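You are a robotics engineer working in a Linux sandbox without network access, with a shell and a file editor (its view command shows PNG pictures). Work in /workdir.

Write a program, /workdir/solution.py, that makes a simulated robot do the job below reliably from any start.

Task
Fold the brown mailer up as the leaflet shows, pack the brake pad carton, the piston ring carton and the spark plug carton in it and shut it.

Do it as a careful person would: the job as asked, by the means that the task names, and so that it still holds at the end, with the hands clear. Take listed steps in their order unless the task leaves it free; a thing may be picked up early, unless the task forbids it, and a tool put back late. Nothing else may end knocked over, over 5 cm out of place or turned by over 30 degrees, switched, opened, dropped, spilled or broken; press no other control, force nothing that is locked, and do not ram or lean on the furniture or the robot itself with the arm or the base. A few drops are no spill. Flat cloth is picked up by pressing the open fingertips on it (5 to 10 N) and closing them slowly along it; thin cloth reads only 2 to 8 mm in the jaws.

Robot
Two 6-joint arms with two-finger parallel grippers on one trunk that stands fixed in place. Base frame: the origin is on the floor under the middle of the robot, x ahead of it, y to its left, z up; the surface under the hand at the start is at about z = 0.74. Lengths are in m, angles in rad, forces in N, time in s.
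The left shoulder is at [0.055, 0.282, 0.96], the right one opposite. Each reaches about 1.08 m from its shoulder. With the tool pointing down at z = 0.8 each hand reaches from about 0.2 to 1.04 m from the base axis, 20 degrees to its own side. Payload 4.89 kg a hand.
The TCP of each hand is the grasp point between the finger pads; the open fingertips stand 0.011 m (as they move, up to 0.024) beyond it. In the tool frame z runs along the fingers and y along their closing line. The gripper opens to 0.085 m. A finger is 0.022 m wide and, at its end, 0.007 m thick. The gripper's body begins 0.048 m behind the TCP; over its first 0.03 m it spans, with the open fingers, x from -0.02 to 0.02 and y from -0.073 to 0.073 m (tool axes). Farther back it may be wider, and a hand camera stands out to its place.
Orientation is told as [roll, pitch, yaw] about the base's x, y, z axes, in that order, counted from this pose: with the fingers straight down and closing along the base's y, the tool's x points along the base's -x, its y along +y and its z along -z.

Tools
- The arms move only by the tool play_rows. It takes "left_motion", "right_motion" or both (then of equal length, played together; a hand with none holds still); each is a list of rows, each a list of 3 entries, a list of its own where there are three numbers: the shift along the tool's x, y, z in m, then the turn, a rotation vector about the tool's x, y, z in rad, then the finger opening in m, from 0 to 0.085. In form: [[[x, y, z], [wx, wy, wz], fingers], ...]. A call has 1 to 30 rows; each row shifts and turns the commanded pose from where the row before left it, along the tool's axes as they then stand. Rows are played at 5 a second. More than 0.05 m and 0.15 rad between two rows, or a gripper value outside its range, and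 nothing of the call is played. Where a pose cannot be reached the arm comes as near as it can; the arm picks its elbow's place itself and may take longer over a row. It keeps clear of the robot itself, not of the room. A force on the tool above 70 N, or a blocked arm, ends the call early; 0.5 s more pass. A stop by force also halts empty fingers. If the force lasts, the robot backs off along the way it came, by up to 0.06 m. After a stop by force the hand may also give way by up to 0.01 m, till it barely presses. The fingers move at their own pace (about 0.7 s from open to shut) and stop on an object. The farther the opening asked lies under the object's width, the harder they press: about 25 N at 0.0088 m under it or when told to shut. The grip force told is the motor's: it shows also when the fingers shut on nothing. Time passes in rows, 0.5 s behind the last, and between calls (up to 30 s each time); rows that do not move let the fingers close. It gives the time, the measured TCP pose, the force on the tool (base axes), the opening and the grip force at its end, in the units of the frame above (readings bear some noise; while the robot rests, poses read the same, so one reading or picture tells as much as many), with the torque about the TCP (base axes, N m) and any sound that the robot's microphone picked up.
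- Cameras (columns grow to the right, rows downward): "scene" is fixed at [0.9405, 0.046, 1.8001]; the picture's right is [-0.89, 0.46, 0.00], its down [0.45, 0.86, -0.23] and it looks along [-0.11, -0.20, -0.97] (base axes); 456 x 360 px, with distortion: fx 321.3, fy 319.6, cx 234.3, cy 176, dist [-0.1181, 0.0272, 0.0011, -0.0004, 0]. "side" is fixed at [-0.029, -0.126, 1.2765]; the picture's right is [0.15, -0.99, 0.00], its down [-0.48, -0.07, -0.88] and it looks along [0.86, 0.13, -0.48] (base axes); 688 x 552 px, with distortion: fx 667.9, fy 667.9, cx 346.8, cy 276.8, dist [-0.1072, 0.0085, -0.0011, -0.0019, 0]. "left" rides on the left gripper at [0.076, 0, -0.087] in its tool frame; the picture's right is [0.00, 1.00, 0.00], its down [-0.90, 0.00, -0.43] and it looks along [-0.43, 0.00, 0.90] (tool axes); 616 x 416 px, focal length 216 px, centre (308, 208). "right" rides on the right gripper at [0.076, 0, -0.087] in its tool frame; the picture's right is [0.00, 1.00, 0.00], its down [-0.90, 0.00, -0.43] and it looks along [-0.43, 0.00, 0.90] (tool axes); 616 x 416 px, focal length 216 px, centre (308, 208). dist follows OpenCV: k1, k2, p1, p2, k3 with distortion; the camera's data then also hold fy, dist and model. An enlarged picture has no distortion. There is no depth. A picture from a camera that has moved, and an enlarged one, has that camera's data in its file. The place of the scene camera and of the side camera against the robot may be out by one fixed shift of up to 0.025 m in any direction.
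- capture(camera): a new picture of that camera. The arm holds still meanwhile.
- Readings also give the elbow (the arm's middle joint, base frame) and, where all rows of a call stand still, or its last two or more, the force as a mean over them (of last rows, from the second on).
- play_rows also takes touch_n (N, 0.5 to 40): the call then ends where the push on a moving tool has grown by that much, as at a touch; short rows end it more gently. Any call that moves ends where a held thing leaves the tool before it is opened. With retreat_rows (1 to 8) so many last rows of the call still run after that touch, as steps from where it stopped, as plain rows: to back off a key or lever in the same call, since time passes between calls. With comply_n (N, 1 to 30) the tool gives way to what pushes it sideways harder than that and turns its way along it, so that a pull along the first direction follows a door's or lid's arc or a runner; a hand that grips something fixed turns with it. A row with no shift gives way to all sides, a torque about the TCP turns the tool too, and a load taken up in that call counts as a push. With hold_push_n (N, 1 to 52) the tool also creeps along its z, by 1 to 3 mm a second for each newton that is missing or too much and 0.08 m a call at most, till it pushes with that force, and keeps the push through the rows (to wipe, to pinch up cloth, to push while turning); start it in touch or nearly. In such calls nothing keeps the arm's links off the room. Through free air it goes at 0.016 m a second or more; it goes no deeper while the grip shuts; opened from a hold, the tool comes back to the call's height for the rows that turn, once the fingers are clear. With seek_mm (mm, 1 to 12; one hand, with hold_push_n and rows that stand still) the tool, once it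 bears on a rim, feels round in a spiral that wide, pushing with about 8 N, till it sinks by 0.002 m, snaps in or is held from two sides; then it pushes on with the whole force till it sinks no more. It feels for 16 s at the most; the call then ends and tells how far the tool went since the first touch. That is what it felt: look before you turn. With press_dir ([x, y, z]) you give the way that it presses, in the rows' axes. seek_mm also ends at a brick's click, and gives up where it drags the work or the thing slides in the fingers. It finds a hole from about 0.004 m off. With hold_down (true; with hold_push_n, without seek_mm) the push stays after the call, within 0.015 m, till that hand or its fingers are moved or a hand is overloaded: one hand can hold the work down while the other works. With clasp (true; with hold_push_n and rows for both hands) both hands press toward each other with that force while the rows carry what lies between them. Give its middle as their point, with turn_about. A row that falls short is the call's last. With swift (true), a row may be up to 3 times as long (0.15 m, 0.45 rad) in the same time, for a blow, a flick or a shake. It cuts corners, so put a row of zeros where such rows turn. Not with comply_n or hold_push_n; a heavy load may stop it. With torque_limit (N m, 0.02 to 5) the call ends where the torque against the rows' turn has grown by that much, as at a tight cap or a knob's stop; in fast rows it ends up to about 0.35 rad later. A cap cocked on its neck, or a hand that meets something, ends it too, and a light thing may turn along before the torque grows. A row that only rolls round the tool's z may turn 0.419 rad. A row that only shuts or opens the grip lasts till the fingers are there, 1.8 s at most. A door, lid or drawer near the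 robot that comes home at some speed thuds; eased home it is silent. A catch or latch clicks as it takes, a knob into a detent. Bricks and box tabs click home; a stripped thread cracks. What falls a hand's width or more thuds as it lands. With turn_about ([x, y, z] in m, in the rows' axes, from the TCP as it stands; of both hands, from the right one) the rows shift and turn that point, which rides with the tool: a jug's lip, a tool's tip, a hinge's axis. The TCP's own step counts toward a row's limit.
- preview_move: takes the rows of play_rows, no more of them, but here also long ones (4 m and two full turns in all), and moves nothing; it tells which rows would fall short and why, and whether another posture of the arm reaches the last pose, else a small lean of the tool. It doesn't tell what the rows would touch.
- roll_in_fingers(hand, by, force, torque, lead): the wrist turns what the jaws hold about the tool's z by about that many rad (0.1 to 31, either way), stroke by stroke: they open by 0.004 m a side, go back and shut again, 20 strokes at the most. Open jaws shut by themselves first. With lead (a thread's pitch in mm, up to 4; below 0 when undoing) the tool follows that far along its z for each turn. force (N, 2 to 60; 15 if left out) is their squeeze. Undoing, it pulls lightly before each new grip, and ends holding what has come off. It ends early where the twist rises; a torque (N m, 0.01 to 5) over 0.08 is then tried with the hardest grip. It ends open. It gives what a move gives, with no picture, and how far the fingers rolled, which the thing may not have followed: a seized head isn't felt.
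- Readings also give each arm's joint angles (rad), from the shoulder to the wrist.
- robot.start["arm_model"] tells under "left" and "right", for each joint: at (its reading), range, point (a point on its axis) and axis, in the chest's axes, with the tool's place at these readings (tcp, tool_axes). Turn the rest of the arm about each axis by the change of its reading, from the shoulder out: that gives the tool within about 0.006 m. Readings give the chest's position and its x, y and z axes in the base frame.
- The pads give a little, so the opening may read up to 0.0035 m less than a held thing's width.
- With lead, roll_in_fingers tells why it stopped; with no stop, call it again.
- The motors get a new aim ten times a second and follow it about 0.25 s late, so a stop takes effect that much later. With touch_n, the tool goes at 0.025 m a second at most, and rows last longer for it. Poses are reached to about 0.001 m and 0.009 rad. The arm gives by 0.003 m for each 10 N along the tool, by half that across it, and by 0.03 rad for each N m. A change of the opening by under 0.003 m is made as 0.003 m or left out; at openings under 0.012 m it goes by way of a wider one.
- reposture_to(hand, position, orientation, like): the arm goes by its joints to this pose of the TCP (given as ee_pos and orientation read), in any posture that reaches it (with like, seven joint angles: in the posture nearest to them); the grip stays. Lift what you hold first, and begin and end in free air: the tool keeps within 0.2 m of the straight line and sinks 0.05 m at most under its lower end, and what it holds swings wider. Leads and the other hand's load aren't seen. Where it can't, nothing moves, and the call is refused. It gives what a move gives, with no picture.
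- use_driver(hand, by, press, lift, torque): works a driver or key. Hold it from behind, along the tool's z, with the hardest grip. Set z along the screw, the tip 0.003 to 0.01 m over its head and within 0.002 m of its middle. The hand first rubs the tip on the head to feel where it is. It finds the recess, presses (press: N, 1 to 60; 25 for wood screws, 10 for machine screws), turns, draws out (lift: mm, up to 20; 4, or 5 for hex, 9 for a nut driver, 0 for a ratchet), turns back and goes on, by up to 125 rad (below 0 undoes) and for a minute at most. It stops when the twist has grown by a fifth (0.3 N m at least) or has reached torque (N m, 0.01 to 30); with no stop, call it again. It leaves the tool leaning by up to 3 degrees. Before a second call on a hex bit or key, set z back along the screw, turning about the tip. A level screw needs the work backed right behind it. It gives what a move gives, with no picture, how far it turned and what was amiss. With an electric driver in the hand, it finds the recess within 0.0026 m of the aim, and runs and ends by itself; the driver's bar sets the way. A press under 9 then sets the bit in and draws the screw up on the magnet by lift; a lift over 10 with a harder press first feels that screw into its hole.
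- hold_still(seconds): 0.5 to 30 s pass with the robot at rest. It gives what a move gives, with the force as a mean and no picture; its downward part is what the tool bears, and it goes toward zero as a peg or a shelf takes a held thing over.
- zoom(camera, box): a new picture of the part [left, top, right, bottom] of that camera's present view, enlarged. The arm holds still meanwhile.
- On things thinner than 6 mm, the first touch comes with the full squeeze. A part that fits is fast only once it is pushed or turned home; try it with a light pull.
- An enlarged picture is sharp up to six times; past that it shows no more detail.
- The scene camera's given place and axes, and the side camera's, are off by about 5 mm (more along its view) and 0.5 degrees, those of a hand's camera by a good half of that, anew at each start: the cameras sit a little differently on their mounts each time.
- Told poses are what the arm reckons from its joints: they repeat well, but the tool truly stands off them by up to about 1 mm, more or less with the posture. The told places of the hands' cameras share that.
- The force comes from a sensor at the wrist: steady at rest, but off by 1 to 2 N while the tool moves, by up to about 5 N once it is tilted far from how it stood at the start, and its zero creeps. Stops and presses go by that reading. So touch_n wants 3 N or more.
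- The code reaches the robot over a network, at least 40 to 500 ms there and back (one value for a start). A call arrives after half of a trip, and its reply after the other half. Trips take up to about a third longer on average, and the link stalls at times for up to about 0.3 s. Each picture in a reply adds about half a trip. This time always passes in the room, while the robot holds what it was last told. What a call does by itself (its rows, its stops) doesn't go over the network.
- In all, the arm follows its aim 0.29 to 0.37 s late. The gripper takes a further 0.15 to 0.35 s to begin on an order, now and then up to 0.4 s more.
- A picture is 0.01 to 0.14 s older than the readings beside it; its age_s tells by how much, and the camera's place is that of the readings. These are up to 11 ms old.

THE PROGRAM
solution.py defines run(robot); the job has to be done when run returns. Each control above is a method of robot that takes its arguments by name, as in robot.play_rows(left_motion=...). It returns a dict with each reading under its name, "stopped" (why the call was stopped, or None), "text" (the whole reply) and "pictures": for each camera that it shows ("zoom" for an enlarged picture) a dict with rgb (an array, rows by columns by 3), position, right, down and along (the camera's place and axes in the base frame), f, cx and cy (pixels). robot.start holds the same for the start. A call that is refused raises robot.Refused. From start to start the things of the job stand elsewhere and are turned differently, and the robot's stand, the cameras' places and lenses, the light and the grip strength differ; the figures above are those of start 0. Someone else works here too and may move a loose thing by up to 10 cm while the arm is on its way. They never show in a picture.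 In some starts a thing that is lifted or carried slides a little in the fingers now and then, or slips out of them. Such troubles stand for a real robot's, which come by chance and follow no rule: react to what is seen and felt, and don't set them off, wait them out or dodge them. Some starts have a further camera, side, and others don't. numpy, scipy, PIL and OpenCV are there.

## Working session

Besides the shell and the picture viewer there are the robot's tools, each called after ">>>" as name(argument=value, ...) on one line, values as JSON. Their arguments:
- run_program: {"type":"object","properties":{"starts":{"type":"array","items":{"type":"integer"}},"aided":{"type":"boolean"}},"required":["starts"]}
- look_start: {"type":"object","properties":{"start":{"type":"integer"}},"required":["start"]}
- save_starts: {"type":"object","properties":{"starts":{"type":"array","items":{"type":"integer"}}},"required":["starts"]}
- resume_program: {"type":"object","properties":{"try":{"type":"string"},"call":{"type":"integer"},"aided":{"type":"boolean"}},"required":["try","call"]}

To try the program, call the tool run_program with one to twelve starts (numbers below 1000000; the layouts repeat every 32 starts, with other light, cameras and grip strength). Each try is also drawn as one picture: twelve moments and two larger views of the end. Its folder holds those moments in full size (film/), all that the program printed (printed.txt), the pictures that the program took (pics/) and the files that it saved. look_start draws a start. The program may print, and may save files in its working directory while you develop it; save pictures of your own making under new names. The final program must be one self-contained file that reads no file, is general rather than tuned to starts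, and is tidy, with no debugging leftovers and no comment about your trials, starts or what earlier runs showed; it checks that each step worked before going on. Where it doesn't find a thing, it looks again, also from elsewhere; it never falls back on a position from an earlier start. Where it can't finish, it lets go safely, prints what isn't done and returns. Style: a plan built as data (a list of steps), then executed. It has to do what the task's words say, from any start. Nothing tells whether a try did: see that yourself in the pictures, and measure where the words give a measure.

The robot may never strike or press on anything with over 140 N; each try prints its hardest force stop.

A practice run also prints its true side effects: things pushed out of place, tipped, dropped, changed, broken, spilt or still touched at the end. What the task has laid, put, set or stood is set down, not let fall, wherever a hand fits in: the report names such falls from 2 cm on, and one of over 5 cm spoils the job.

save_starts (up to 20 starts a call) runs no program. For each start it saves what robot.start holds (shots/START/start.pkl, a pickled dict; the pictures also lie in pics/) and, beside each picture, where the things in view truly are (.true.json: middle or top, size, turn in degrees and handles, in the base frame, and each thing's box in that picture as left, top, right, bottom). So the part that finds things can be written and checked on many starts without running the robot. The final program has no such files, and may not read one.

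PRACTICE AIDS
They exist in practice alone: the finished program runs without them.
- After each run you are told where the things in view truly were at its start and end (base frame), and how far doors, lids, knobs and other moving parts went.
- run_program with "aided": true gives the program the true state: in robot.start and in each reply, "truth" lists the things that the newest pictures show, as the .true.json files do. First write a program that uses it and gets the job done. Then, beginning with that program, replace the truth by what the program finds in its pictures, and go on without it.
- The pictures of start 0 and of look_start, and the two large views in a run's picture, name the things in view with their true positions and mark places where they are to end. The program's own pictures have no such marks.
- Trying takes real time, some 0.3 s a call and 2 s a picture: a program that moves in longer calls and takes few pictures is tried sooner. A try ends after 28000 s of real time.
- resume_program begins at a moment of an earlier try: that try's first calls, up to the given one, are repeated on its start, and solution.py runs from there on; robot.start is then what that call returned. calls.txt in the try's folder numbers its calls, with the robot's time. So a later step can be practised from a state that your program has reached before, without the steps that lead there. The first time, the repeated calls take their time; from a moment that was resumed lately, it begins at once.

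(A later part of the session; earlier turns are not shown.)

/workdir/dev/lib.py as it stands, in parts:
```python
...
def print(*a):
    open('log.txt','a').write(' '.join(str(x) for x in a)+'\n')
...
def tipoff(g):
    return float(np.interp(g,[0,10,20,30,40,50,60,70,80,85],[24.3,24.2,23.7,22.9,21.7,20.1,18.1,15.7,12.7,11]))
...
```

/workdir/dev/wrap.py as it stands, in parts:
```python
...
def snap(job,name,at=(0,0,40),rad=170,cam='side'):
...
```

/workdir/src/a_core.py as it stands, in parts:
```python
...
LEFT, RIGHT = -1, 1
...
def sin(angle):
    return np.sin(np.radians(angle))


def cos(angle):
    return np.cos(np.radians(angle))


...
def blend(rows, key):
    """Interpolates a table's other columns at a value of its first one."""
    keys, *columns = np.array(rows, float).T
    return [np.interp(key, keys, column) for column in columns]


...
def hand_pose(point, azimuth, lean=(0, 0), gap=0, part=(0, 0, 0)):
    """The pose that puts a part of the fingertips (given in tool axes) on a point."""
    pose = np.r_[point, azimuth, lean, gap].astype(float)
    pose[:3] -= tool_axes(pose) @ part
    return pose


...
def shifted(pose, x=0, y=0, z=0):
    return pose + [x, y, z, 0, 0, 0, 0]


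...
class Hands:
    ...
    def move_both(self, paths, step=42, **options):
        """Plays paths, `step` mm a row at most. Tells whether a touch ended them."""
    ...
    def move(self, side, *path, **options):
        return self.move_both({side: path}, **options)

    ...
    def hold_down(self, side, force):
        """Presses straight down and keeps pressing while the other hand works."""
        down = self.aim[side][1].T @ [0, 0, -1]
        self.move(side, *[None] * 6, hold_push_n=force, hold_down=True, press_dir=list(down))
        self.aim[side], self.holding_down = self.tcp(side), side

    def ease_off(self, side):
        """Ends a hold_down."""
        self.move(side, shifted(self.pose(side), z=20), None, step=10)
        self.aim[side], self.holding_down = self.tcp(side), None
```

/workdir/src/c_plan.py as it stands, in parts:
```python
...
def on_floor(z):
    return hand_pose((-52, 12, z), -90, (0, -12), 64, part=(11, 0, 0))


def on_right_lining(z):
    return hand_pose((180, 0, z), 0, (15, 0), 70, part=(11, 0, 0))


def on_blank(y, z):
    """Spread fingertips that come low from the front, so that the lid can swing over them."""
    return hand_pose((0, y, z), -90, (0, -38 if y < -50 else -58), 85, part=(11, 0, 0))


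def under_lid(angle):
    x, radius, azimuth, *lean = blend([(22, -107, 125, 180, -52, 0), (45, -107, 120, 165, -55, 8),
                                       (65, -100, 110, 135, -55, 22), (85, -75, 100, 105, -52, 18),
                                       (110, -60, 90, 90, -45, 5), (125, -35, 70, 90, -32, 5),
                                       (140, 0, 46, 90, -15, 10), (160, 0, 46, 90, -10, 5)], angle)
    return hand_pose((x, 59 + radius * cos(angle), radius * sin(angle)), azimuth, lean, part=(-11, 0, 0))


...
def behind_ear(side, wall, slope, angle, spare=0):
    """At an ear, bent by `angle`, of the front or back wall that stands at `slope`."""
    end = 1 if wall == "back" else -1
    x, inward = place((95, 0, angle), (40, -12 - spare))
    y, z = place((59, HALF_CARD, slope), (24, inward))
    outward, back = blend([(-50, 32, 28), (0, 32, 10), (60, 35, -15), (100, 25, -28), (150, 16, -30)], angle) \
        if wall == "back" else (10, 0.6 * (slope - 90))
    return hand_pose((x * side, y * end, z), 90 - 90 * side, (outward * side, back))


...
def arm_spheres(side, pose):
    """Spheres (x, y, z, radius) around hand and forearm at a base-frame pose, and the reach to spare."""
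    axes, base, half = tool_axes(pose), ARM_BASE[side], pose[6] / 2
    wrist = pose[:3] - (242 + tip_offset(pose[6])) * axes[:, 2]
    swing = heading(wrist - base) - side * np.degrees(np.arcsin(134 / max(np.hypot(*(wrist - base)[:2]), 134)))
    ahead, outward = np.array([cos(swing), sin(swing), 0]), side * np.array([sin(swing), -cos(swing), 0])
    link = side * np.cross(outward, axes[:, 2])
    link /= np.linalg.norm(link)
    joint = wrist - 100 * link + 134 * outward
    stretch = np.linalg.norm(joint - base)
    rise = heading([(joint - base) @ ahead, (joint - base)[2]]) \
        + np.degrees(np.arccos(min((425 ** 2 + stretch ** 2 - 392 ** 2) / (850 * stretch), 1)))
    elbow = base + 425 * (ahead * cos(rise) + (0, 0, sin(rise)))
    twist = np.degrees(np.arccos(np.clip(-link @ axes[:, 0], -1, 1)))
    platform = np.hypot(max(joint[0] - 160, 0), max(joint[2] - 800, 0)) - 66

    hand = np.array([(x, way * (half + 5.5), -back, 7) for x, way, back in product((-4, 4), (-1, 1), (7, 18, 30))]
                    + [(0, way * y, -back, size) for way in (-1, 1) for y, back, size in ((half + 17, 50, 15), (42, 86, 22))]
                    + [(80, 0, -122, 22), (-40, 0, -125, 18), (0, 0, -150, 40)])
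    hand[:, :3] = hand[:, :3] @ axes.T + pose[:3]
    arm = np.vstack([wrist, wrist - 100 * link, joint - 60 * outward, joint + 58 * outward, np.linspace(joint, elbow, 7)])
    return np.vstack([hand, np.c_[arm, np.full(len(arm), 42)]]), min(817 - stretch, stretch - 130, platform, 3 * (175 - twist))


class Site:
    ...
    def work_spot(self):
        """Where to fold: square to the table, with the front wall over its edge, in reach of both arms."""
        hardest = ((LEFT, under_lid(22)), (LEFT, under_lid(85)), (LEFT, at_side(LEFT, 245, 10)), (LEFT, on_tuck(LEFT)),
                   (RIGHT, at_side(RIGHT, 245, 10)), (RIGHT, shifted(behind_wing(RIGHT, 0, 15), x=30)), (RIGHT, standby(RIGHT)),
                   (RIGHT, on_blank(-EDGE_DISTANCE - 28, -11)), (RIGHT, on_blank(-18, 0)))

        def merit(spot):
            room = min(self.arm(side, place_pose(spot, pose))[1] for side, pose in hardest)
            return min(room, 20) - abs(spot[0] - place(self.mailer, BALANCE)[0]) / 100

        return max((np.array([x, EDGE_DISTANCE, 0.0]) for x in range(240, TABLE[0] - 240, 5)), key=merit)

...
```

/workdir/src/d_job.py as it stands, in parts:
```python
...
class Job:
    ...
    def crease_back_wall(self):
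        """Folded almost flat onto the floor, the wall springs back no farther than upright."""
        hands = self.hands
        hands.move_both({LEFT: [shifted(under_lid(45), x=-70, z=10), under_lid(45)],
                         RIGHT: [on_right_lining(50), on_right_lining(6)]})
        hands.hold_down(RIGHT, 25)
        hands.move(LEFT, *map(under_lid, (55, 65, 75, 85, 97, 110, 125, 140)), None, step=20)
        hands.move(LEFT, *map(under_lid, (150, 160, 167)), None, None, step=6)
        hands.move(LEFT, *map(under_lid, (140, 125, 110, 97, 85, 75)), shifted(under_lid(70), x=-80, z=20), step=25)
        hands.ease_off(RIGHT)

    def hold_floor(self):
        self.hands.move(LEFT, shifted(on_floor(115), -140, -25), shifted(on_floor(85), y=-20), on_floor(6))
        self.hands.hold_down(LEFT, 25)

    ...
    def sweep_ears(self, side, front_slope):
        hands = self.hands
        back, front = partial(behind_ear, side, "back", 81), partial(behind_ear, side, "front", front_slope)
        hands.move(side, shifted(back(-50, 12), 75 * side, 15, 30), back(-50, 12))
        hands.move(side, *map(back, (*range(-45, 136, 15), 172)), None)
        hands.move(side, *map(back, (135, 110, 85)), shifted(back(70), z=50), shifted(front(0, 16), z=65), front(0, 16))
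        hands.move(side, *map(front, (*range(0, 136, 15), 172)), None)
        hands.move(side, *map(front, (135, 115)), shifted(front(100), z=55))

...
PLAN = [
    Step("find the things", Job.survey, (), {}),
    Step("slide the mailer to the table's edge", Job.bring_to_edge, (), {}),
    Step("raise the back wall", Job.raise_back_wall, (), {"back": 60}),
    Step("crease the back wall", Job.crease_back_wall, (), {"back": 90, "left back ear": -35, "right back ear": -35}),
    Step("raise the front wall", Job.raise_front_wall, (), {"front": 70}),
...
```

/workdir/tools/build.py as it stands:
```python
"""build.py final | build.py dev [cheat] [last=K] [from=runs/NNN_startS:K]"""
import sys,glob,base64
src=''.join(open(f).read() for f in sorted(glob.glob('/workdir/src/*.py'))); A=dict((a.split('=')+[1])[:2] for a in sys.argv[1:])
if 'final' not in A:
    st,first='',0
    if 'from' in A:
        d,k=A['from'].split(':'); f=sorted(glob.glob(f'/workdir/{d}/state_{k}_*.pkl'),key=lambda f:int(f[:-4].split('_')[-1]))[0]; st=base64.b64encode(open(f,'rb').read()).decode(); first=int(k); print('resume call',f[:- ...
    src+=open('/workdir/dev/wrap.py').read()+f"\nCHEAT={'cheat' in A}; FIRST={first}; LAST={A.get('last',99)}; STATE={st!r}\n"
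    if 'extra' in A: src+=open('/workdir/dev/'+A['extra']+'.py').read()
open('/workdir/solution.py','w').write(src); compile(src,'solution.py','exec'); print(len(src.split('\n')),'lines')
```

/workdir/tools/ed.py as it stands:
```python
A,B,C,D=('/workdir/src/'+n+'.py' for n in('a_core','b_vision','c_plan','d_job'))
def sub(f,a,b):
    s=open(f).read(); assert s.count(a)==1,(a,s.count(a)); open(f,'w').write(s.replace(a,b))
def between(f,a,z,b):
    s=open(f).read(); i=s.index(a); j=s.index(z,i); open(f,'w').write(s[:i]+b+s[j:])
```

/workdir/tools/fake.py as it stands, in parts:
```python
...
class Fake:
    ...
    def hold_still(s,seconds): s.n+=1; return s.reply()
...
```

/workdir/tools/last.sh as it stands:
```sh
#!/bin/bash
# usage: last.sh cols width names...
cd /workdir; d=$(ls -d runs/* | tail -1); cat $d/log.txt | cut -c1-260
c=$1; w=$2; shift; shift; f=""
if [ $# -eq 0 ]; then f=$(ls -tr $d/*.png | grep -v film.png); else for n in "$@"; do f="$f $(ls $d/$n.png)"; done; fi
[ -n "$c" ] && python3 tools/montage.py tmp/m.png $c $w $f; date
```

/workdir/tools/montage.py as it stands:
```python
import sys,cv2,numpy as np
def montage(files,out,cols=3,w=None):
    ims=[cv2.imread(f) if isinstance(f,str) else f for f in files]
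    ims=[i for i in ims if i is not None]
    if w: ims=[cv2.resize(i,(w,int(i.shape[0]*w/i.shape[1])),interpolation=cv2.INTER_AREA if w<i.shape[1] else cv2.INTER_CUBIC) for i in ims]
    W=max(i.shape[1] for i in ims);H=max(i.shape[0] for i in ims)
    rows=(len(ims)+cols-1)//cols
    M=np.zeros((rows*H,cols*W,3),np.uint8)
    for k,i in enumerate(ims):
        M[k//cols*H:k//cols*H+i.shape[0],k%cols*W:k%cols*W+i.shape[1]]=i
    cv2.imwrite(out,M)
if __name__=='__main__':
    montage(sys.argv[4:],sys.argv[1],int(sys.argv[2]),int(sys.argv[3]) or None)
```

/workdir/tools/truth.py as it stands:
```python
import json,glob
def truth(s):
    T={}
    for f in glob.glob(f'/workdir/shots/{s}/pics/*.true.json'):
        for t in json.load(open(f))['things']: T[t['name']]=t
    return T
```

View /workdir/runs/048_start4/film.png

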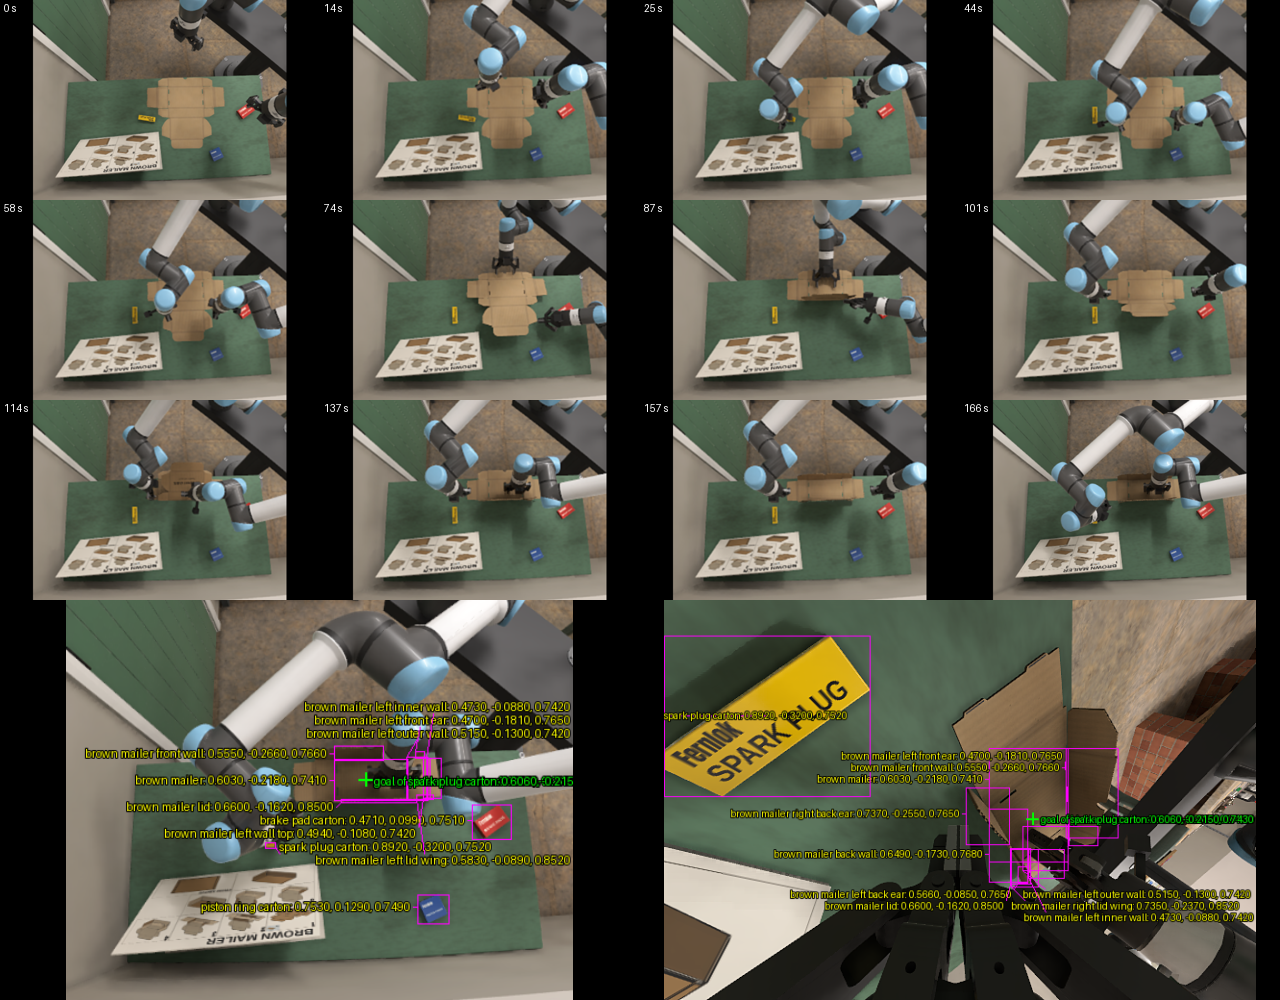

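```bash
cd /workdir && cat tools/dry.py && cat tools/dryall.sh && sed -n 1,60p tools/fake.py
```

```text
"""dry run of src/*.py on true layouts. usage: dry.py START...   env ALL=1, STEPS=n"""
import sys,os,pickle,time,glob,types
sys.path[:0]=['/workdir/tools']
import fake as F
from scipy.spatial import cKDTree
exec(compile(''.join(open(f).read() for f in sorted(glob.glob('/workdir/src/*.py'))),'sol','exec'))
np.set_printoptions(precision=0,suppress=True,linewidth=200)
L=pickle.load(open('/workdir/tools/layouts.pkl','rb')); LOW=[]
def surface(slabs):
    P=[]
    for s in slabs:
        r=np.linspace(s[1],np.roll(s[1],1,0),25).reshape(-1,3); P.append(np.linspace(r,s[1].mean(0),8).reshape(-1,3))
    return np.vstack(P)
class Dry:
    class Refused(Exception): pass
    def __init__(s,st):
        s.start=pickle.load(open(f'/workdir/shots/{st}/start.pkl','rb')); s.t=s.n=0
        s.P={h:[np.array(s.start[h+'_ee_pos'])*1000,Rotation.from_euler('xyz',s.start[h+'_orientation']).as_matrix()@F.R0,85] for h in('left','right')}
    def play_rows(s,left_motion=None,right_motion=None,**kw):
        M={h:m for h,m in(('left',left_motion),('right',right_motion)) if m}; s.n+=1; W=dict(reach=999,q7=999,hands=999,fixed=999,mailer=999,carton=999); stop=None
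        site=s.job.site; H=s.job.hands; T=lambda p:place(inverse(H.table),p[:,:3])-(0,0,740)
        f=sys._getframe(1); names=[]
        while f:
            if f.f_code.co_name not in('move','move_both','hold_down','ease_off','<module>','perform','run','attempt','main'): names.append(f.f_code.co_name+':'+str(f.f_lineno))
            f=f.f_back
        mt=cKDTree(place(site.mailer,surface(mailer_shape(site.folds)))); ct=cKDTree(np.vstack([place(sp,surface(carton_shape(c))) for c,sp in site.cartons.items()]))
        for i in range(len(next(iter(M.values())))):
            s.t+=.2; C={}; G={}
            for side,h in HANDS.items():
                p,R,g=s.P[h]
                if h in M:
                    d,w,g=M[h][i]; assert np.linalg.norm(d)<=.05 and np.linalg.norm(w)<=.15 and 0<=g<=.085,(d,w,g)
                    p=p+R@np.array(d)*1000; R=R@Rotation.from_rotvec(w).as_matrix(); g=g*1000+H.squeeze[side]
                    z=(p+R[:,2]*F.tipoff(g))[2]
                    if 'touch_n' in kw and z<740: stop='touch'; p=p+(0,0,740-z)
                    s.P[h]=[p,R,g]
                m,q7,c=F.ik(h,p,R); C[h]=F.capp(c); G[h]=p+F.grip(g)[::3]@R.T
                if h in M:
                    g_=T(G[h])
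                    for k,v in dict(reach=m,q7=175-abs(q7),fixed=min(site.clearance(g_).min(),(site.clearance(T(C[h]))-C[h][:,3]).min()),mailer=mt.query(g_,distance_upper_bound=40)[0].min(),carton=ct.query(g_,distance_upper_bound=40)[0].min()).items(): W[k]=min(W[k],v)
                    if s.index in range(2,9): LOW.append(place(inverse(site.mailer),g_[g_[:,2]<34]))
            d=cKDTree(G['left']).query(G['right'],distance_upper_bound=60)[0].min()
            for a,b in(('left','right'),('right','left')): d=min(d,(cKDTree(G[a]).query(C[b][:,:3])[0]-C[b][:,3]).min())
            d=min(d,(cdist(C['left'][:,:3],C['right'][:,:3])-C['left'][:,None,3]-C['right'][None,:,3]).min()); W['hands']=min(W['hands'],d)
            if stop: break
        s.t+=.8; fn=names[0].split(':')[0]
        bad=W['reach']<15 or W['q7']<5 or W['hands']<20 or W['fixed']<14 or W['carton']<6 and fn not in('pick_up','set_down','pack','park','push','carry_in') and s.index<10 or W['mailer']<2.5 and fn in('stand_by','views_from')
        if bad or os.environ.get('ALL'): print(f'  #{s.n} t{s.t:.0f}','<'.join(names[:2]),*[f'{k} {v:.0f}' for k,v in W.items() if v<40])
        r=dict(s.start); r.update(text='click',stopped=stop,time=s.t)
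        for h,(p,R,g) in s.P.items(): r[h+'_ee_pos']=list(p/1000); r[h+'_orientation']=list(Rotation.from_matrix(R@F.R0).as_euler('xyz')); r[h+'_finger_gap']=max(g,2)/1000
        return r
def main(st,layout=None):
    l=layout or L[st]; rob=Dry(st); job=rob.job=Job(rob); site=job.site
    job.hands.table=l['table']; site.leaflet=l['leaflet']; site.mailer=l['spots']['brown mailer']; site.cartons={c:l['spots'][c.name] for c in CARTONS}
    job.views=lambda *a:[]; job.see_mailer=lambda *a,**k:0; job.see_cartons=lambda *a,**k:[]; job.check=lambda *a,**k:None
    site.work=site.work_spot(); out=[]; t=time.time(); print(st,place((0,0,45),l['table'][:2]),site.mailer,'work',site.work[0])
    sl,pk,gr=job.slide,job.park,site.grasp
    job.slide=lambda h,sp:(out.append(f"slide{[(round(v[0][0]),round(v[0][1]),*v[1:]) for v in h.values()]}->{sp[-1]}"),sl(h,sp))
    job.park=lambda c,r:(pk(c,r),out.append(f'park {c.colour}->{site.cartons[c][:2]}'))
    def g2(*a):
        g=gr(*a); t=f'{g.carton.colour}:{g.lean},{g.tilt},+{g.opening-g.carton.width}'
        if t not in out and (g.lean>8 or g.tilt or g.opening-g.carton.width<20): out.append(t)
        return g
    site.grasp=g2; rob.index=0
    job.views_from(LOOKOUTS[0]); job.views_of_blank()
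    try:
        for rob.index,step in list(enumerate(PLAN))[1:int(os.environ.get('STEPS',99))]: job.perform(step)
    except Trouble as e: print('  TROUBLE',e)
    print('   ',*out,'| calls',rob.n,'time',round(rob.t),'cpu',round(time.time()-t))
if __name__=='__main__':
    for a in sys.argv[1:]: main(int(a))
    if LOW: pickle.dump(np.vstack(LOW),open('/workdir/tmp/low.pkl','wb'))
#!/bin/bash
cd /workdir; (python3 tools/dry.py $(seq 0 15) > tmp/a.txt 2>&1 & python3 tools/dry.py $(seq 16 31) > tmp/b.txt 2>&1; wait); cat tmp/a.txt tmp/b.txt | tr -s ' ' | sed 's/\. / /g; s/, /,/g' > tmp/all.txt
"""dry run of solution.py: reach, joint 7, hand-hand clearance, wall clearance.  usage: fake.py START [U V yaw]"""
import sys,os,pickle,numpy as np,copy
sys.path[:0]=['/workdir/tools','/workdir']
from truth import truth
from scipy.spatial.transform import Rotation as Rot
from scipy.spatial import cKDTree
R0=np.diag([-1.,1,-1])
def tipoff(g): return float(np.interp(g,[0,10,20,30,40,50,60,70,80,85],[24.3,24.2,23.7,22.9,21.7,20.1,18.1,15.7,12.7,11]))
def ik(h,p,R):
    s=1 if h=='left' else -1; B=np.array([60,420*s,960.]); W=p-242*R[:,2]; d=W-B
    a=np.arctan2(d[1],d[0])+s*np.arcsin(134/np.hypot(*d[:2])); f=np.array([np.cos(a),np.sin(a),0]); l=s*np.array([-f[1],f[0],0])
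    w=np.cross(R[:,2],l)*s; w/=np.linalg.norm(w); W1=W-100*w+134*l; r=(W1-B)@f; z=W1[2]-B[2]; D=np.hypot(r,z)
    e=np.arctan2(z,r)+np.arccos(np.clip((425**2+D*D-392**2)/(850*D),-1,1)); E=B+425*(f*np.cos(e)+[0,0,np.sin(e)])
    q7=np.degrees(np.arctan2(np.cross(-w,R[:,0])@R[:,2],-w@R[:,0]))
    caps=[(E,W1,40),(W1+58*l,W1-134*l,42),(W-130*w,W,42),(W-20*R[:,2],W+110*R[:,2],40)]
    return min(817-D,np.hypot(max(W1[0]-160,0),max(W1[2]-800,0))-66,D-130),q7,caps
def box(x,y,h,d=6):
    g=np.stack(np.meshgrid(*[np.linspace(a,b,max(2,int(abs(b-a)/d)+1)) for a,b in(x,y,h)]),-1).reshape(-1,3); return g
_G={}
def grip(g):
    g=round(g/5)*5
    if g not in _G:
        o=24.3-tipoff(g); P=[]
        for s in(-1,1):
            P+=[box((-11,11),(s*g/2,s*(g/2+6.5)),(0,37),4),box((-7,7),(s*g/2,s*(g/2+12.5)),(6,42),4),box((-13,13),(s*g/2,s*(g/2+31)),(43,55))]
            a=np.array([g/2+25,50]); b=np.array([np.interp(g,[0,40,85],[55,60,60]),np.interp(g,[0,40,85],[86,93,96])])
            for t in np.linspace(0,1,9):
                c=a+(b-a)*t; P.append(box((-16,16),(s*(c[0]-6),s*(c[0]+6)),(c[1]-6,c[1]+6)))
                c=np.array([g/2+7,45])*(1-t)+t*np.array([13,100-o]); P.append(box((-19,19),(s*(c[0]-5),s*(c[0]+5)),(c[1]-4,c[1]+4)))
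        P+=[box((-15,15),(-35,35),(72-o,125-o)),box((63,96),(-12,12),(106-o,138-o)),box((-53,-33),(-15,15),(106-o,143-o)),box((37,63),(-5,5),(130-o,148-o))]
        t=np.linspace(0,6.28,30); P+=[np.c_[37.5*np.cos(t),37.5*np.sin(t),t*0+z-o] for z in range(124,170,6)]
        P=np.vstack(P); P[:,2]=tipoff(g)-P[:,2]; _G[g]=P
    return _G[g]
def capp(c): return np.vstack([np.c_[np.linspace(a,b,14),np.full(14,r)] for a,b,r in c])
class Fake:
    class Refused(Exception): pass
    def __init__(s,st,pose=None):
        s.start=pickle.load(open(f'/workdir/shots/{st}/start.pkl','rb')); s.T=truth(st); s.start['truth']=copy.deepcopy(list(s.T.values())); s.pose=pose
        if pose and os.environ.get('ATPOSE'): s.reply0(); s.start['truth']=list(s.T.values())
        s.P={h:[np.array(s.start[h+'_ee_pos'])*1000,Rot.from_euler('xyz',s.start[h+'_orientation']).as_matrix()@R0,85] for h in('left','right')}; s.t=0; s.n=0
    def reply0(s):
        if s.pose: U,V,y=s.pose; s.T['brown mailer'].update(centre=[(U+V)*.0007071,(V-U)*.0007071,.741],yaw=y-45)
    def reply(s,stop=None):
        s.reply0(); r=dict(s.start); r.update(text='time',stopped=stop,time=s.t,truth=list(s.T.values()))
        for h,(p,R,g) in s.P.items(): r[h+'_ee_pos']=list(p/1000); r[h+'_orientation']=list(Rot.from_matrix(R@R0).as_euler('xyz')); r[h+'_finger_gap']=g/1000
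        return r
    def play_rows(s,left_motion=None,right_motion=None,**kw):
        M={h:m for h,m in(('left',left_motion),('right',right_motion)) if m}; s.n+=1; worst=[999,0,999,0,999]; stop=None
        for i in range(len(next(iter(M.values())))):
            s.t+=.2; C={}; G={}
            for h in s.P:
                p,R,g=s.P[h]
                if h in M:
                    d,w,g=M[h][i]; assert np.linalg.norm(d)<=.05 and np.linalg.norm(w)<=.15 or kw.get('swift'),(d,w)
                    p=p+R@np.array(d)*1000; R=R@Rot.from_rotvec(w).as_matrix(); g*=1000; s.P[h]=[p,R,g]
                m,q7,c=ik(h,p,R); C[h]=capp(c); G[h]=p+grip(g)@R.T
                if h in M:
                    worst[0]=min(worst[0],m); worst[1]=max(worst[1],abs(q7)); worst[3]=max(worst[3],(C[h]@[.7071,.7071,0,1]).max(),(G[h]@[.7071,.7071,0]).max())
                    worst[4]=min(worst[4],G[h][(grip(g)[:,2]<tipoff(g)-15)&(G[h]@[.7071,.7071,0]>(s.pose[1]-95 if s.pose else 0)),2].min(initial=999)-740)
                    worst[4]=min(worst[4],(C[h][:,2]-C[h][:,3]).min()-775)
```

```bash
cd /workdir && sed -i 's/range(2,9)/range(2,9)/' tools/dry.py && STEPS=9 python3 tools/dry.py 4; python3 - <<'EOF'
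import pickle,numpy as np
np.set_printoptions(precision=3,suppress=True)
s=pickle.load(open('/workdir/shots/4/start.pkl','rb'))
m=s['arm_model']['right']
print(m if not isinstance(m,dict) else {k:(v if k!='joints' else None) for k,v in m.items()})
for j in m['joints']: print(j)
EOF
```

```text
4 [150. 200.] [431. 115.  -2.] work 420.0
  #51 t129 sweep_ears:1114<fold_right_ears:1122 reach -46 fixed 15 mailer 19 carton 24
    park yellow->[680. 230.] slide[(-120, 122, 0, 0), (120, 122, 0, 0)]->[420.  73.   0.] | calls 104 time 252 cpu 5
{'at': [-0.06894, -0.04346, 0.0, 1.79717, 1.75353, 1.57027, -0.06964], 'range': [[-2.96706, 2.96706], [-1.65806, 1.95477], [0.0, 0.0], [0.03491, 2.86234], [-1.15192, 4.76475], [-2.96706, 2.96706], [-3.05433, 3.05433]], 'point': [[0.06, -0.42, 0.0], [0.0695, -0.2823, 0.0], [0.0695, -0.2823, 0.0], [0.042, -0.4117, 0.4246], [0.4266, -0.4383, 0.3533], [0.4353, -0.3116, 0.3533], [0.5351, -0.3184, 0.2533]], 'axis': [[0.0, 0.0, 1.0], [0.0689, 0.9976, 0.0], [0.0, 0.0, 0.0], [0.0689, 0.9976, 0.0], [-0.0689, -0.9976, 0.0], [-0.9976, 0.0689, 0.0001], [0.0, 0.0006, -1.0]], 'slides': [False, False, False, False, False, False, False], 'tcp': [0.5351, -0.3183, 0.1113], 'tool_axes': [[-1.0, -0.0007, 0.0], [-0.0007, 1.0, 0.0006], [0.0, 0.0006, -1.0]]}Traceback (most recent call last):
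  File "<stdin>", line 6, in <module>
KeyError: 'joints'
```

```bash
cd /workdir && python3 - <<'EOF'
exec(open('tools/ed.py').read())
sub('tools/fake.py','caps=[(E,W1,40),','caps=[(B-138*l,E-138*l,52),(E-10*l,E-150*l,60),(E,W1,40),')
sub(C,'''    arm = np.vstack([wrist, wrist - 100 * link, joint - 60 * outward, joint + 58 * outward, np.linspace(joint, elbow, 7)])
    return np.vstack([hand, np.c_[arm, np.full(len(arm), 42)]]), min(817 - stretch, stretch - 130, platform, 3 * (175 - twist))
''','''    forearm = [wrist, wrist - 100 * link, joint - 60 * outward, joint + 58 * outward, *np.linspace(joint, elbow, 7)]
    upper_arm = [elbow - 70 * outward, *(np.linspace(elbow, base, 5) - 145 * outward)]
    spheres = np.vstack([hand, [(*point, 42) for point in forearm], [(*point, 60) for point in upper_arm]])
    return spheres, min(817 - stretch, stretch - 130, platform, 3 * (175 - twist))
''')
sub(C,'around hand and forearm','around hand and arm')
EOF
STEPS=9 python3 tools/dry.py 4
cat > dev/x3.py <<'EOF'
def x3(self):
    hands = self.hands
    hands.move_both({LEFT: [shifted(under_lid(45), x=-70, z=10), under_lid(45)], RIGHT: [on_right_lining(50), on_right_lining(6)]})
    hands.hold_down(RIGHT, 25)
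    hands.move(LEFT, *map(under_lid, (55, 65, 75, 85, 97, 110, 125, 140)), None, step=20)
    def P(a,r=50): return hand_pose((0, 59 + r * cos(a), r * sin(a)), 90, (-10,10), part=(-11, 0, 0))
    for a in (144,148,152,156,160,164):
        hands.move(LEFT, P(a), None, step=6)
    snap(self,'a'); snap(self,'a2',cam='scene')
    for k in range(3):
        hands.move(LEFT, *map(under_lid, (140, 125, 110, 97, 85, 72)), None, step=25)
        snap(self,f'b{k}')
        if k==2: break
        hands.move(LEFT, *map(under_lid, (85, 97, 110, 125, 140)), P(150), P(160), None, step=20)
        if k: self.robot.hold_still(seconds=20)
    hands.move(LEFT, shifted(under_lid(70), x=-80, z=20), step=25)
    hands.ease_off(RIGHT)
PLAN[3]=PLAN[3]._replace(action=x3,folds={'back':80})
EOF
python3 tools/build.py dev cheat from=runs/048_start4:3 last=3 extra=x3
```

```text
4 [150. 200.] [431. 115.  -2.] work 420.0
  #51 t129 sweep_ears:1116<fold_right_ears:1124 reach -46 hands -21 fixed 15 mailer 19 carton 24
  #52 t132 sweep_ears:1117<fold_right_ears:1124 reach 19 q7 22 hands 8 mailer 0 carton 26
    park yellow->[680. 230.] slide[(-120, 122, 0, 0), (120, 122, 0, 0)]->[420.  73.   0.] | calls 104 time 252 cpu 6
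resume call 48
1430 lines
```

>>> resume_program(try="048_start4", call=48, aided=true)

```text
start 4: the program ran to its end; ended at 179 s after 28 calls; force stops 0; side effects: none; picture: runs/049_start4/film.png
truly, at the start (base frame, m): brown mailer middle [0.633, -0.188, 0.741], turned -47.0 degrees; brake pad carton middle [0.471, 0.099, 0.751], turned 166.0 degrees; brown mailer inside top [0.636, -0.185, 0.743], turned -47.0 degrees; piston ring carton middle [0.753, 0.129, 0.749], turned 156.0 degrees; spark plug carton middle [0.861, -0.26, 0.752], turned -55.0 degrees; brown mailer left back ear middle [0.611, -0.043, 0.741], turned to 0.0 degrees (shut 90.0, open 0.0); brown mailer left inner wall middle [0.507, -0.054, 0.741], turned to 0.0 degrees (shut 90.0, open 0.0); brown mailer left lid wing middle [0.684, 0.007, 0.741], turned to 0.0 degrees (shut 90.0, open 0.0); brown mailer front wall middle [0.571, -0.247, 0.741], turned to 0.0 degrees (shut 90.0, open 0.0); brown mailer left wall top middle [0.527, -0.076, 0.741], turned to 0.0 degrees (shut 90.0, open 0.0); brown mailer left outer wall middle [0.547, -0.097, 0.741], turned to -0.0 degrees (shut 90.0, open 0.0); brown mailer right front ear middle [0.655, -0.334, 0.741], turned to -0.0 degrees (shut 90.0, open 0.0); brown mailer left front ear middle [0.489, -0.158, 0.741], turned to -0.0 degrees (shut 90.0, open 0.0); brown mailer right outer wall middle [0.719, -0.279, 0.741], turned to -0.0 degrees (shut 90.0, open 0.0); brown mailer right wall top middle [0.74, -0.301, 0.741], turned to 0.0 degrees (shut 90.0, open 0.0); brown mailer lid middle [0.756, -0.072, 0.741], turned to -0.0 degrees (shut 90.0, open 0.0)
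truly, at the end (base frame, m): brown mailer middle [0.599, -0.221, 0.741], turned -45.0 degrees; brake pad carton middle [0.471, 0.099, 0.751], turned 166.0 degrees; brown mailer inside top [0.602, -0.219, 0.743], turned -45.0 degrees; piston ring carton middle [0.753, 0.129, 0.749], turned 156.0 degrees; spark plug carton middle [0.892, -0.32, 0.752], turned -135.0 degrees; brown mailer left lid wing middle [0.556, -0.114, 0.853], turned to 9.4 degrees (shut 90.0, open 0.0); brown mailer right lid wing middle [0.709, -0.262, 0.853], turned to 0.0 degrees (shut 90.0, open 0.0); brown mailer left back ear middle [0.566, -0.089, 0.768], turned to -34.2 degrees (shut 90.0, open 0.0); brown mailer right back ear middle [0.732, -0.253, 0.768], turned to -34.2 degrees (shut 90.0, open 0.0); brown mailer right inner wall middle [0.729, -0.351, 0.741], turned to 0.4 degrees (shut 90.0, open 0.0); brown mailer left inner wall middle [0.468, -0.092, 0.742], turned to -0.0 degrees (shut 90.0, open 0.0); brown mailer right wall top middle [0.709, -0.331, 0.742], turned to -0.5 degrees (shut 90.0, open 0.0); brown mailer left wall top middle [0.489, -0.112, 0.742], turned to -0.1 degrees (shut 90.0, open 0.0); brown mailer right outer wall middle [0.687, -0.309, 0.742], turned to 0.1 degrees (shut 90.0, open 0.0); brown mailer left outer wall middle [0.51, -0.133, 0.742], turned to 0.5 degrees (shut 90.0, open 0.0); brown mailer tuck flap middle [0.628, -0.192, 0.931], turned to 0.0 degrees (shut 90.0, open 0.0)
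truly, parts that move: brown mailer left back ear turns from 90 (shut) to 0 (open) degrees: 0 at the start, -62.3 to 0 on the way, -34.2 at the end; brown mailer left inner wall turns from 90 (shut) to 0 (open) degrees: 0 at the start, 0 to 0 on the way, -0 at the end; brown mailer left lid wing turns from 90 (shut) to 0 (open) degrees: 0 at the start, 0 to 22 on the way, 9.4 at the end; brown mailer front wall turns from 90 (shut) to 0 (open) degrees: 0 at the start, -2.9 to 2.4 on the way, 1.2 at the end; brown mailer left wall top turns from 90 (shut) to 0 (open) degrees: 0 at the start, -0.1 to 0 on the way, -0.1 at the end; brown mailer left outer wall turns from 90 (shut) to 0 (open) degrees: -0 at the start, -0.1 to 0.5 on the way, 0.5 at the end; brown mailer right front ear turns from 90 (shut) to 0 (open) degrees: -0 at the start, -0 to 1.5 on the way, 1.1 at the end; brown mailer left front ear turns from 90 (shut) to 0 (open) degrees: -0 at the start, -0 to -0 on the way, 0 at the end
```

```bash
cd /workdir && tools/last.sh 2 500 a a2
```

```text
#49 x3 L -114,147,74.9 F-2,1,2 g0.0 R 169,0,8.5 F-1,-1,2 g70.0 | B=58 LW=10
#50 hold_down R 169,1,5.6 F-6,-3,25 g72.8/9N ERR-0,1,-4 | 
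#51 x3 L -1,37,30.8 F-4,3,9 g0.0 ERR-1,3,3 | B=138 LBE=-4 RBE=-4
#52 x3 L -0,32,29.9 F-1,5,7 g0.0 ERR-0,3,2 | B=140 LBE=-7 RBE=-7 @-0,-3,1
#53 x3 L -0,31,28.4 F-1,7,9 g0.0 ERR-1,4,4 | B=142 LBE=-12 RBE=-12
#54 x3 L -0,30,27.2 F-1,8,11 g0.0 ERR-0,4,6 | B=144 LBE=-17 RBE=-17
#55 x3 L -1,29,25.1 F-3,8,15 g0.0 ERR-1,4,7 | B=147 LBE=-23 RBE=-23
#56 x3 L -0,28,23.6 F-4,8,18 g0.0 ERR-0,5,8 | B=149 LBE=-29 RBE=-29
#57 x3 L -0,27,22.1 F-6,8,20 g0.0 ERR-1,5,10 | B=151 LBE=-37 RBE=-37
  pic a B=154 LBE=-46 RBE=-46
  pic a2 B=156 LBE=-56 RBE=-56
#62 x3 L -95,100,93.4 F-2,1,2 g0.0 | B=92 LBE=-28 RBE=-28
  pic b0 
#64 x3 L -0,27,22.5 F-4,10,15 g0.0 ERR-1,4,7 | B=150 LBE=-34 RBE=-34
#65 x3 L -95,99,93.3 F-2,-0,3 g0.0 | B=92 LBE=-28 RBE=-28
  pic b1 
#67 x3 L -0,27,22.2 F-3,9,15 g0.0 ERR-1,4,7 | B=150 LBE=-34 RBE=-34
#68 x3 | B=157 LBE=-62 RBE=-62 @1,-5,1
#69 x3 L -95,99,93.2 F-2,-0,3 g0.0 | B=95 LBE=-34 RBE=-34
  pic b2 
#71 x3 L -177,102,112.5 F-1,-0,2 g0.0 | 
#72 ease_off R 169,-0,13.7 F-0,-1,1 g69.7 ERR-0,-1,-11 |  >> LEFT-TOOL row 3 (right 
#73 ease_off L -177,102,113.0 F-2,0,3 g0.0 R 169,1,24.5 F-0,-1,1 g69.7 | 
#74 stand_by L -216,60,130.4 F-0,-0,1 g0.0 R 215,59,130.6 F0,-1,1 g0.0 | 
  see#76 err 0.4,-0.7,0.1 -> 45140 B=77(95)
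== 3 crease the back wall #48-76 t178 B=95 LBE=-34 RBE=-34 LW=9 @-0,1,-0
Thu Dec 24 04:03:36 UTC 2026
```

```bash
cd /workdir && python3 - <<'EOF'
exec(open('tools/ed.py').read())
sub(C,'hand_pose((-52, 12, z), -90, (0, -12), 64, part=(11, 0, 0))','hand_pose((-48, 3, z), -90, gap=70)')
sub(C,'blend([(-50, 32, 28), (0, 32, 10), (60, 35, -15), (100, 25, -28), (150, 16, -30)], angle)','blend([(0, 28, 5), (60, 32, -15), (100, 25, -28), (150, 16, -30)], angle)')
sub(C,'''(125, -35, 70, 90, -32, 5),
                                       (140, 0, 46, 90, -15, 10), (160, 0, 46, 90, -10, 5)], angle)''','''(125, -35, 70, 90, -32, 5),
                                       (140, 0, 50, 90, -10, 10)], angle)''')
sub(D,'shifted(on_floor(115), -140, -25), shifted(on_floor(85), y=-20), on_floor(6))','shifted(on_floor(115), -140, -35), shifted(on_floor(80), y=-35), shifted(on_floor(30), y=-20),\n                        on_floor(5))')
sub(D,'''        hands.move(LEFT, *map(under_lid, (150, 160, 167)), None, None, step=6)
''','''        hands.move(LEFT, shifted(under_lid(140), 0, -8, -22), *[None] * 20, step=6)
''')
sub(D,'''        hands.move(side, shifted(back(-50, 12), 75 * side, 15, 30), back(-50, 12))
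        hands.move(side, *map(back, (*range(-45, 136, 15), 172)), None)
''','''        sweep = (*range(0, 136, 15), 172)
        hands.move(side, shifted(back(0, 45), x=25 * side, z=45), shifted(back(0, 45), x=-8 * side), None)
        hands.move(side, *map(back, sweep), None, step=20)
''')
sub(D,'*map(front, (*range(0, 136, 15), 172))','*map(front, sweep)')
sub(C,'''(RIGHT, on_blank(-18, 0)))''','''(RIGHT, on_blank(-18, 0)),
                   (RIGHT, shifted(behind_ear(RIGHT, "back", 81, 0, 45), x=25, z=45)))''')
EOF
STEPS=9 python3 tools/dry.py 4 30 0 6
```

```text
4 [150. 200.] [431. 115.  -2.] work 420.0
  #48 t124 stand_by:970 mailer 2
    park yellow->[680. 230.] slide[(-120, 122, 0, 0), (120, 122, 0, 0)]->[420.  73.   0.] | calls 104 time 256 cpu 5
30 [150. 350.] [461. 128.  -7.] work 290.0
  TROUBLE a fingertip did not come down on the table
    park red->[ 55. 380.] slide[(-120, 122, 0, 0), (120, 122, 0, 18)]->[290.  73.   0.] | calls 16 time 36 cpu 1
0 [150. 300.] [360. 109. -19.] work 335.0
  #58 t141 stand_by:970 mailer 2
    park blue->[305. 455.] park red->[ 80. 255.] slide[(-120, 122, 0, 0), (120, 122, 0, 0)]->[335.  73.   0.] | calls 114 time 274 cpu 6
6 [200. 250.] [ 407.  169. -145.] work 330.0
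  TROUBLE a fingertip did not come down on the table
    park blue->[ 55. 180.] park red->[180. 455.] slide[(164, -71, 0, 0), (-98, 233, 180, 18)]->[320. 192. -93.] | calls 26 time 54 cpu 5
```

```bash
cd /workdir && python3 - <<'EOF'
exec(open('tools/ed.py').read())
sub('tools/dry.py','z=(p+R[:,2]*F.tipoff(g))[2]','z=(p+R[:,2]*F.tipoff(g))[2]-11*abs(R[2,0])')
EOF
STEPS=9 python3 tools/dry.py 30 6; python3 tools/build.py dev cheat from=runs/048_start4:3 last=8
```

```text
30 [150. 350.] [461. 128.  -7.] work 290.0
  #48 t128 stand_by:970 mailer 2
  #51 t136 sweep_ears:1119<fold_right_ears:1127 reach 8 mailer 18
  #73 t201 get_under_side:1160<lock_left_wall:1194 reach 11 mailer 0
    park red->[ 55. 380.] slide[(-120, 122, 0, 0), (120, 122, 0, 18)]->[290.  73.   0.] | calls 104 time 260 cpu 6
6 [200. 250.] [ 407.  169. -145.] work 330.0
  #75 t181 stand_by:970 mailer 2
    park blue->[ 55. 180.] park red->[180. 455.] slide[(164, -71, 0, 0), (-98, 233, 180, 18)]->[320. 192. -93.] slide[(-164, -71, 0, 0), (120, 122, 0, 0)]->[327.  77.  -6.] slide[(-120, 122, 0, 0), (120, 122, 0, 0)]->[330.  73.   0.] | calls 131 time 314 cpu 10
resume call 48
1415 lines
```

>>> resume_program(try="048_start4", call=48, aided=true)

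```text
start 4: the program ran to its end; ended at 320 s after 88 calls; force stops 0; side effects: none; picture: runs/050_start4/film.png
truly, at the start (base frame, m): brown mailer middle [0.633, -0.188, 0.741], turned -47.0 degrees; brake pad carton middle [0.471, 0.099, 0.751], turned 166.0 degrees; brown mailer inside top [0.636, -0.185, 0.743], turned -47.0 degrees; piston ring carton middle [0.753, 0.129, 0.749], turned 156.0 degrees; spark plug carton middle [0.861, -0.26, 0.752], turned -55.0 degrees; brown mailer left back ear middle [0.611, -0.043, 0.741], turned to 0.0 degrees (shut 90.0, open 0.0); brown mailer left inner wall middle [0.507, -0.054, 0.741], turned to 0.0 degrees (shut 90.0, open 0.0); brown mailer left lid wing middle [0.684, 0.007, 0.741], turned to 0.0 degrees (shut 90.0, open 0.0); brown mailer front wall middle [0.571, -0.247, 0.741], turned to 0.0 degrees (shut 90.0, open 0.0); brown mailer left wall top middle [0.527, -0.076, 0.741], turned to 0.0 degrees (shut 90.0, open 0.0); brown mailer left outer wall middle [0.547, -0.097, 0.741], turned to -0.0 degrees (shut 90.0, open 0.0); brown mailer right front ear middle [0.655, -0.334, 0.741], turned to -0.0 degrees (shut 90.0, open 0.0); brown mailer left front ear middle [0.489, -0.158, 0.741], turned to -0.0 degrees (shut 90.0, open 0.0); brown mailer right outer wall middle [0.719, -0.279, 0.741], turned to -0.0 degrees (shut 90.0, open 0.0); brown mailer right wall top middle [0.74, -0.301, 0.741], turned to 0.0 degrees (shut 90.0, open 0.0); brown mailer lid middle [0.756, -0.072, 0.741], turned to -0.0 degrees (shut 90.0, open 0.0)
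truly, at the end (base frame, m): brown mailer middle [0.603, -0.218, 0.741], turned -46.0 degrees; brake pad carton middle [0.471, 0.099, 0.751], turned 166.0 degrees; brown mailer inside top [0.606, -0.216, 0.743], turned -46.0 degrees; piston ring carton middle [0.753, 0.129, 0.749], turned 156.0 degrees; spark plug carton middle [0.892, -0.32, 0.752], turned -135.0 degrees; brown mailer left lid wing middle [0.57, -0.103, 0.854], turned to 9.3 degrees (shut 90.0, open 0.0); brown mailer right lid wing middle [0.72, -0.252, 0.854], turned to 0.0 degrees (shut 90.0, open 0.0); brown mailer left wall top middle [0.536, -0.15, 0.794], turned to 90.7 degrees (shut 90.0, open 0.0); brown mailer right wall top middle [0.67, -0.286, 0.794], turned to 92.6 degrees (shut 90.0, open 0.0); brown mailer left back ear middle [0.56, -0.127, 0.767], turned to 89.5 degrees (shut 90.0, open 0.0); brown mailer right back ear middle [0.693, -0.263, 0.767], turned to 89.5 degrees (shut 90.0, open 0.0); brown mailer left outer wall middle [0.534, -0.148, 0.768], turned to 89.5 degrees (shut 90.0, open 0.0); brown mailer right outer wall middle [0.672, -0.289, 0.768], turned to 89.5 degrees (shut 90.0, open 0.0); brown mailer left inner wall middle [0.539, -0.153, 0.768], turned to 88.5 degrees (shut 90.0, open 0.0); brown mailer right inner wall middle [0.667, -0.284, 0.768], turned to 86.6 degrees (shut 90.0, open 0.0); brown mailer left front ear middle [0.513, -0.174, 0.767], turned to 89.5 degrees (shut 90.0, open 0.0)
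truly, parts that move: brown mailer left back ear turns from 90 (shut) to 0 (open) degrees: 0 at the start, -61.7 to 164.8 on the way, 89.5 at the end; brown mailer left inner wall turns from 90 (shut) to 0 (open) degrees: 0 at the start, 0 to 107.9 on the way, 88.5 at the end; brown mailer left lid wing turns from 90 (shut) to 0 (open) degrees: 0 at the start, 0 to 9.5 on the way, 9.3 at the end; brown mailer front wall turns from 90 (shut) to 0 (open) degrees: 0 at the start, 0 to 135.3 on the way, 88.1 at the end; brown mailer left wall top turns from 90 (shut) to 0 (open) degrees: 0 at the start, 0 to 98.3 on the way, 90.7 at the end; brown mailer left outer wall turns from 90 (shut) to 0 (open) degrees: -0 at the start, -0 to 90.5 on the way, 89.5 at the end; brown mailer right front ear turns from 90 (shut) to 0 (open) degrees: -0 at the start, -2 to 166.8 on the way, 89.5 at the end; brown mailer left front ear turns from 90 (shut) to 0 (open) degrees: -0 at the start, -2 to 171.2 on the way, 89.5 at the end
```

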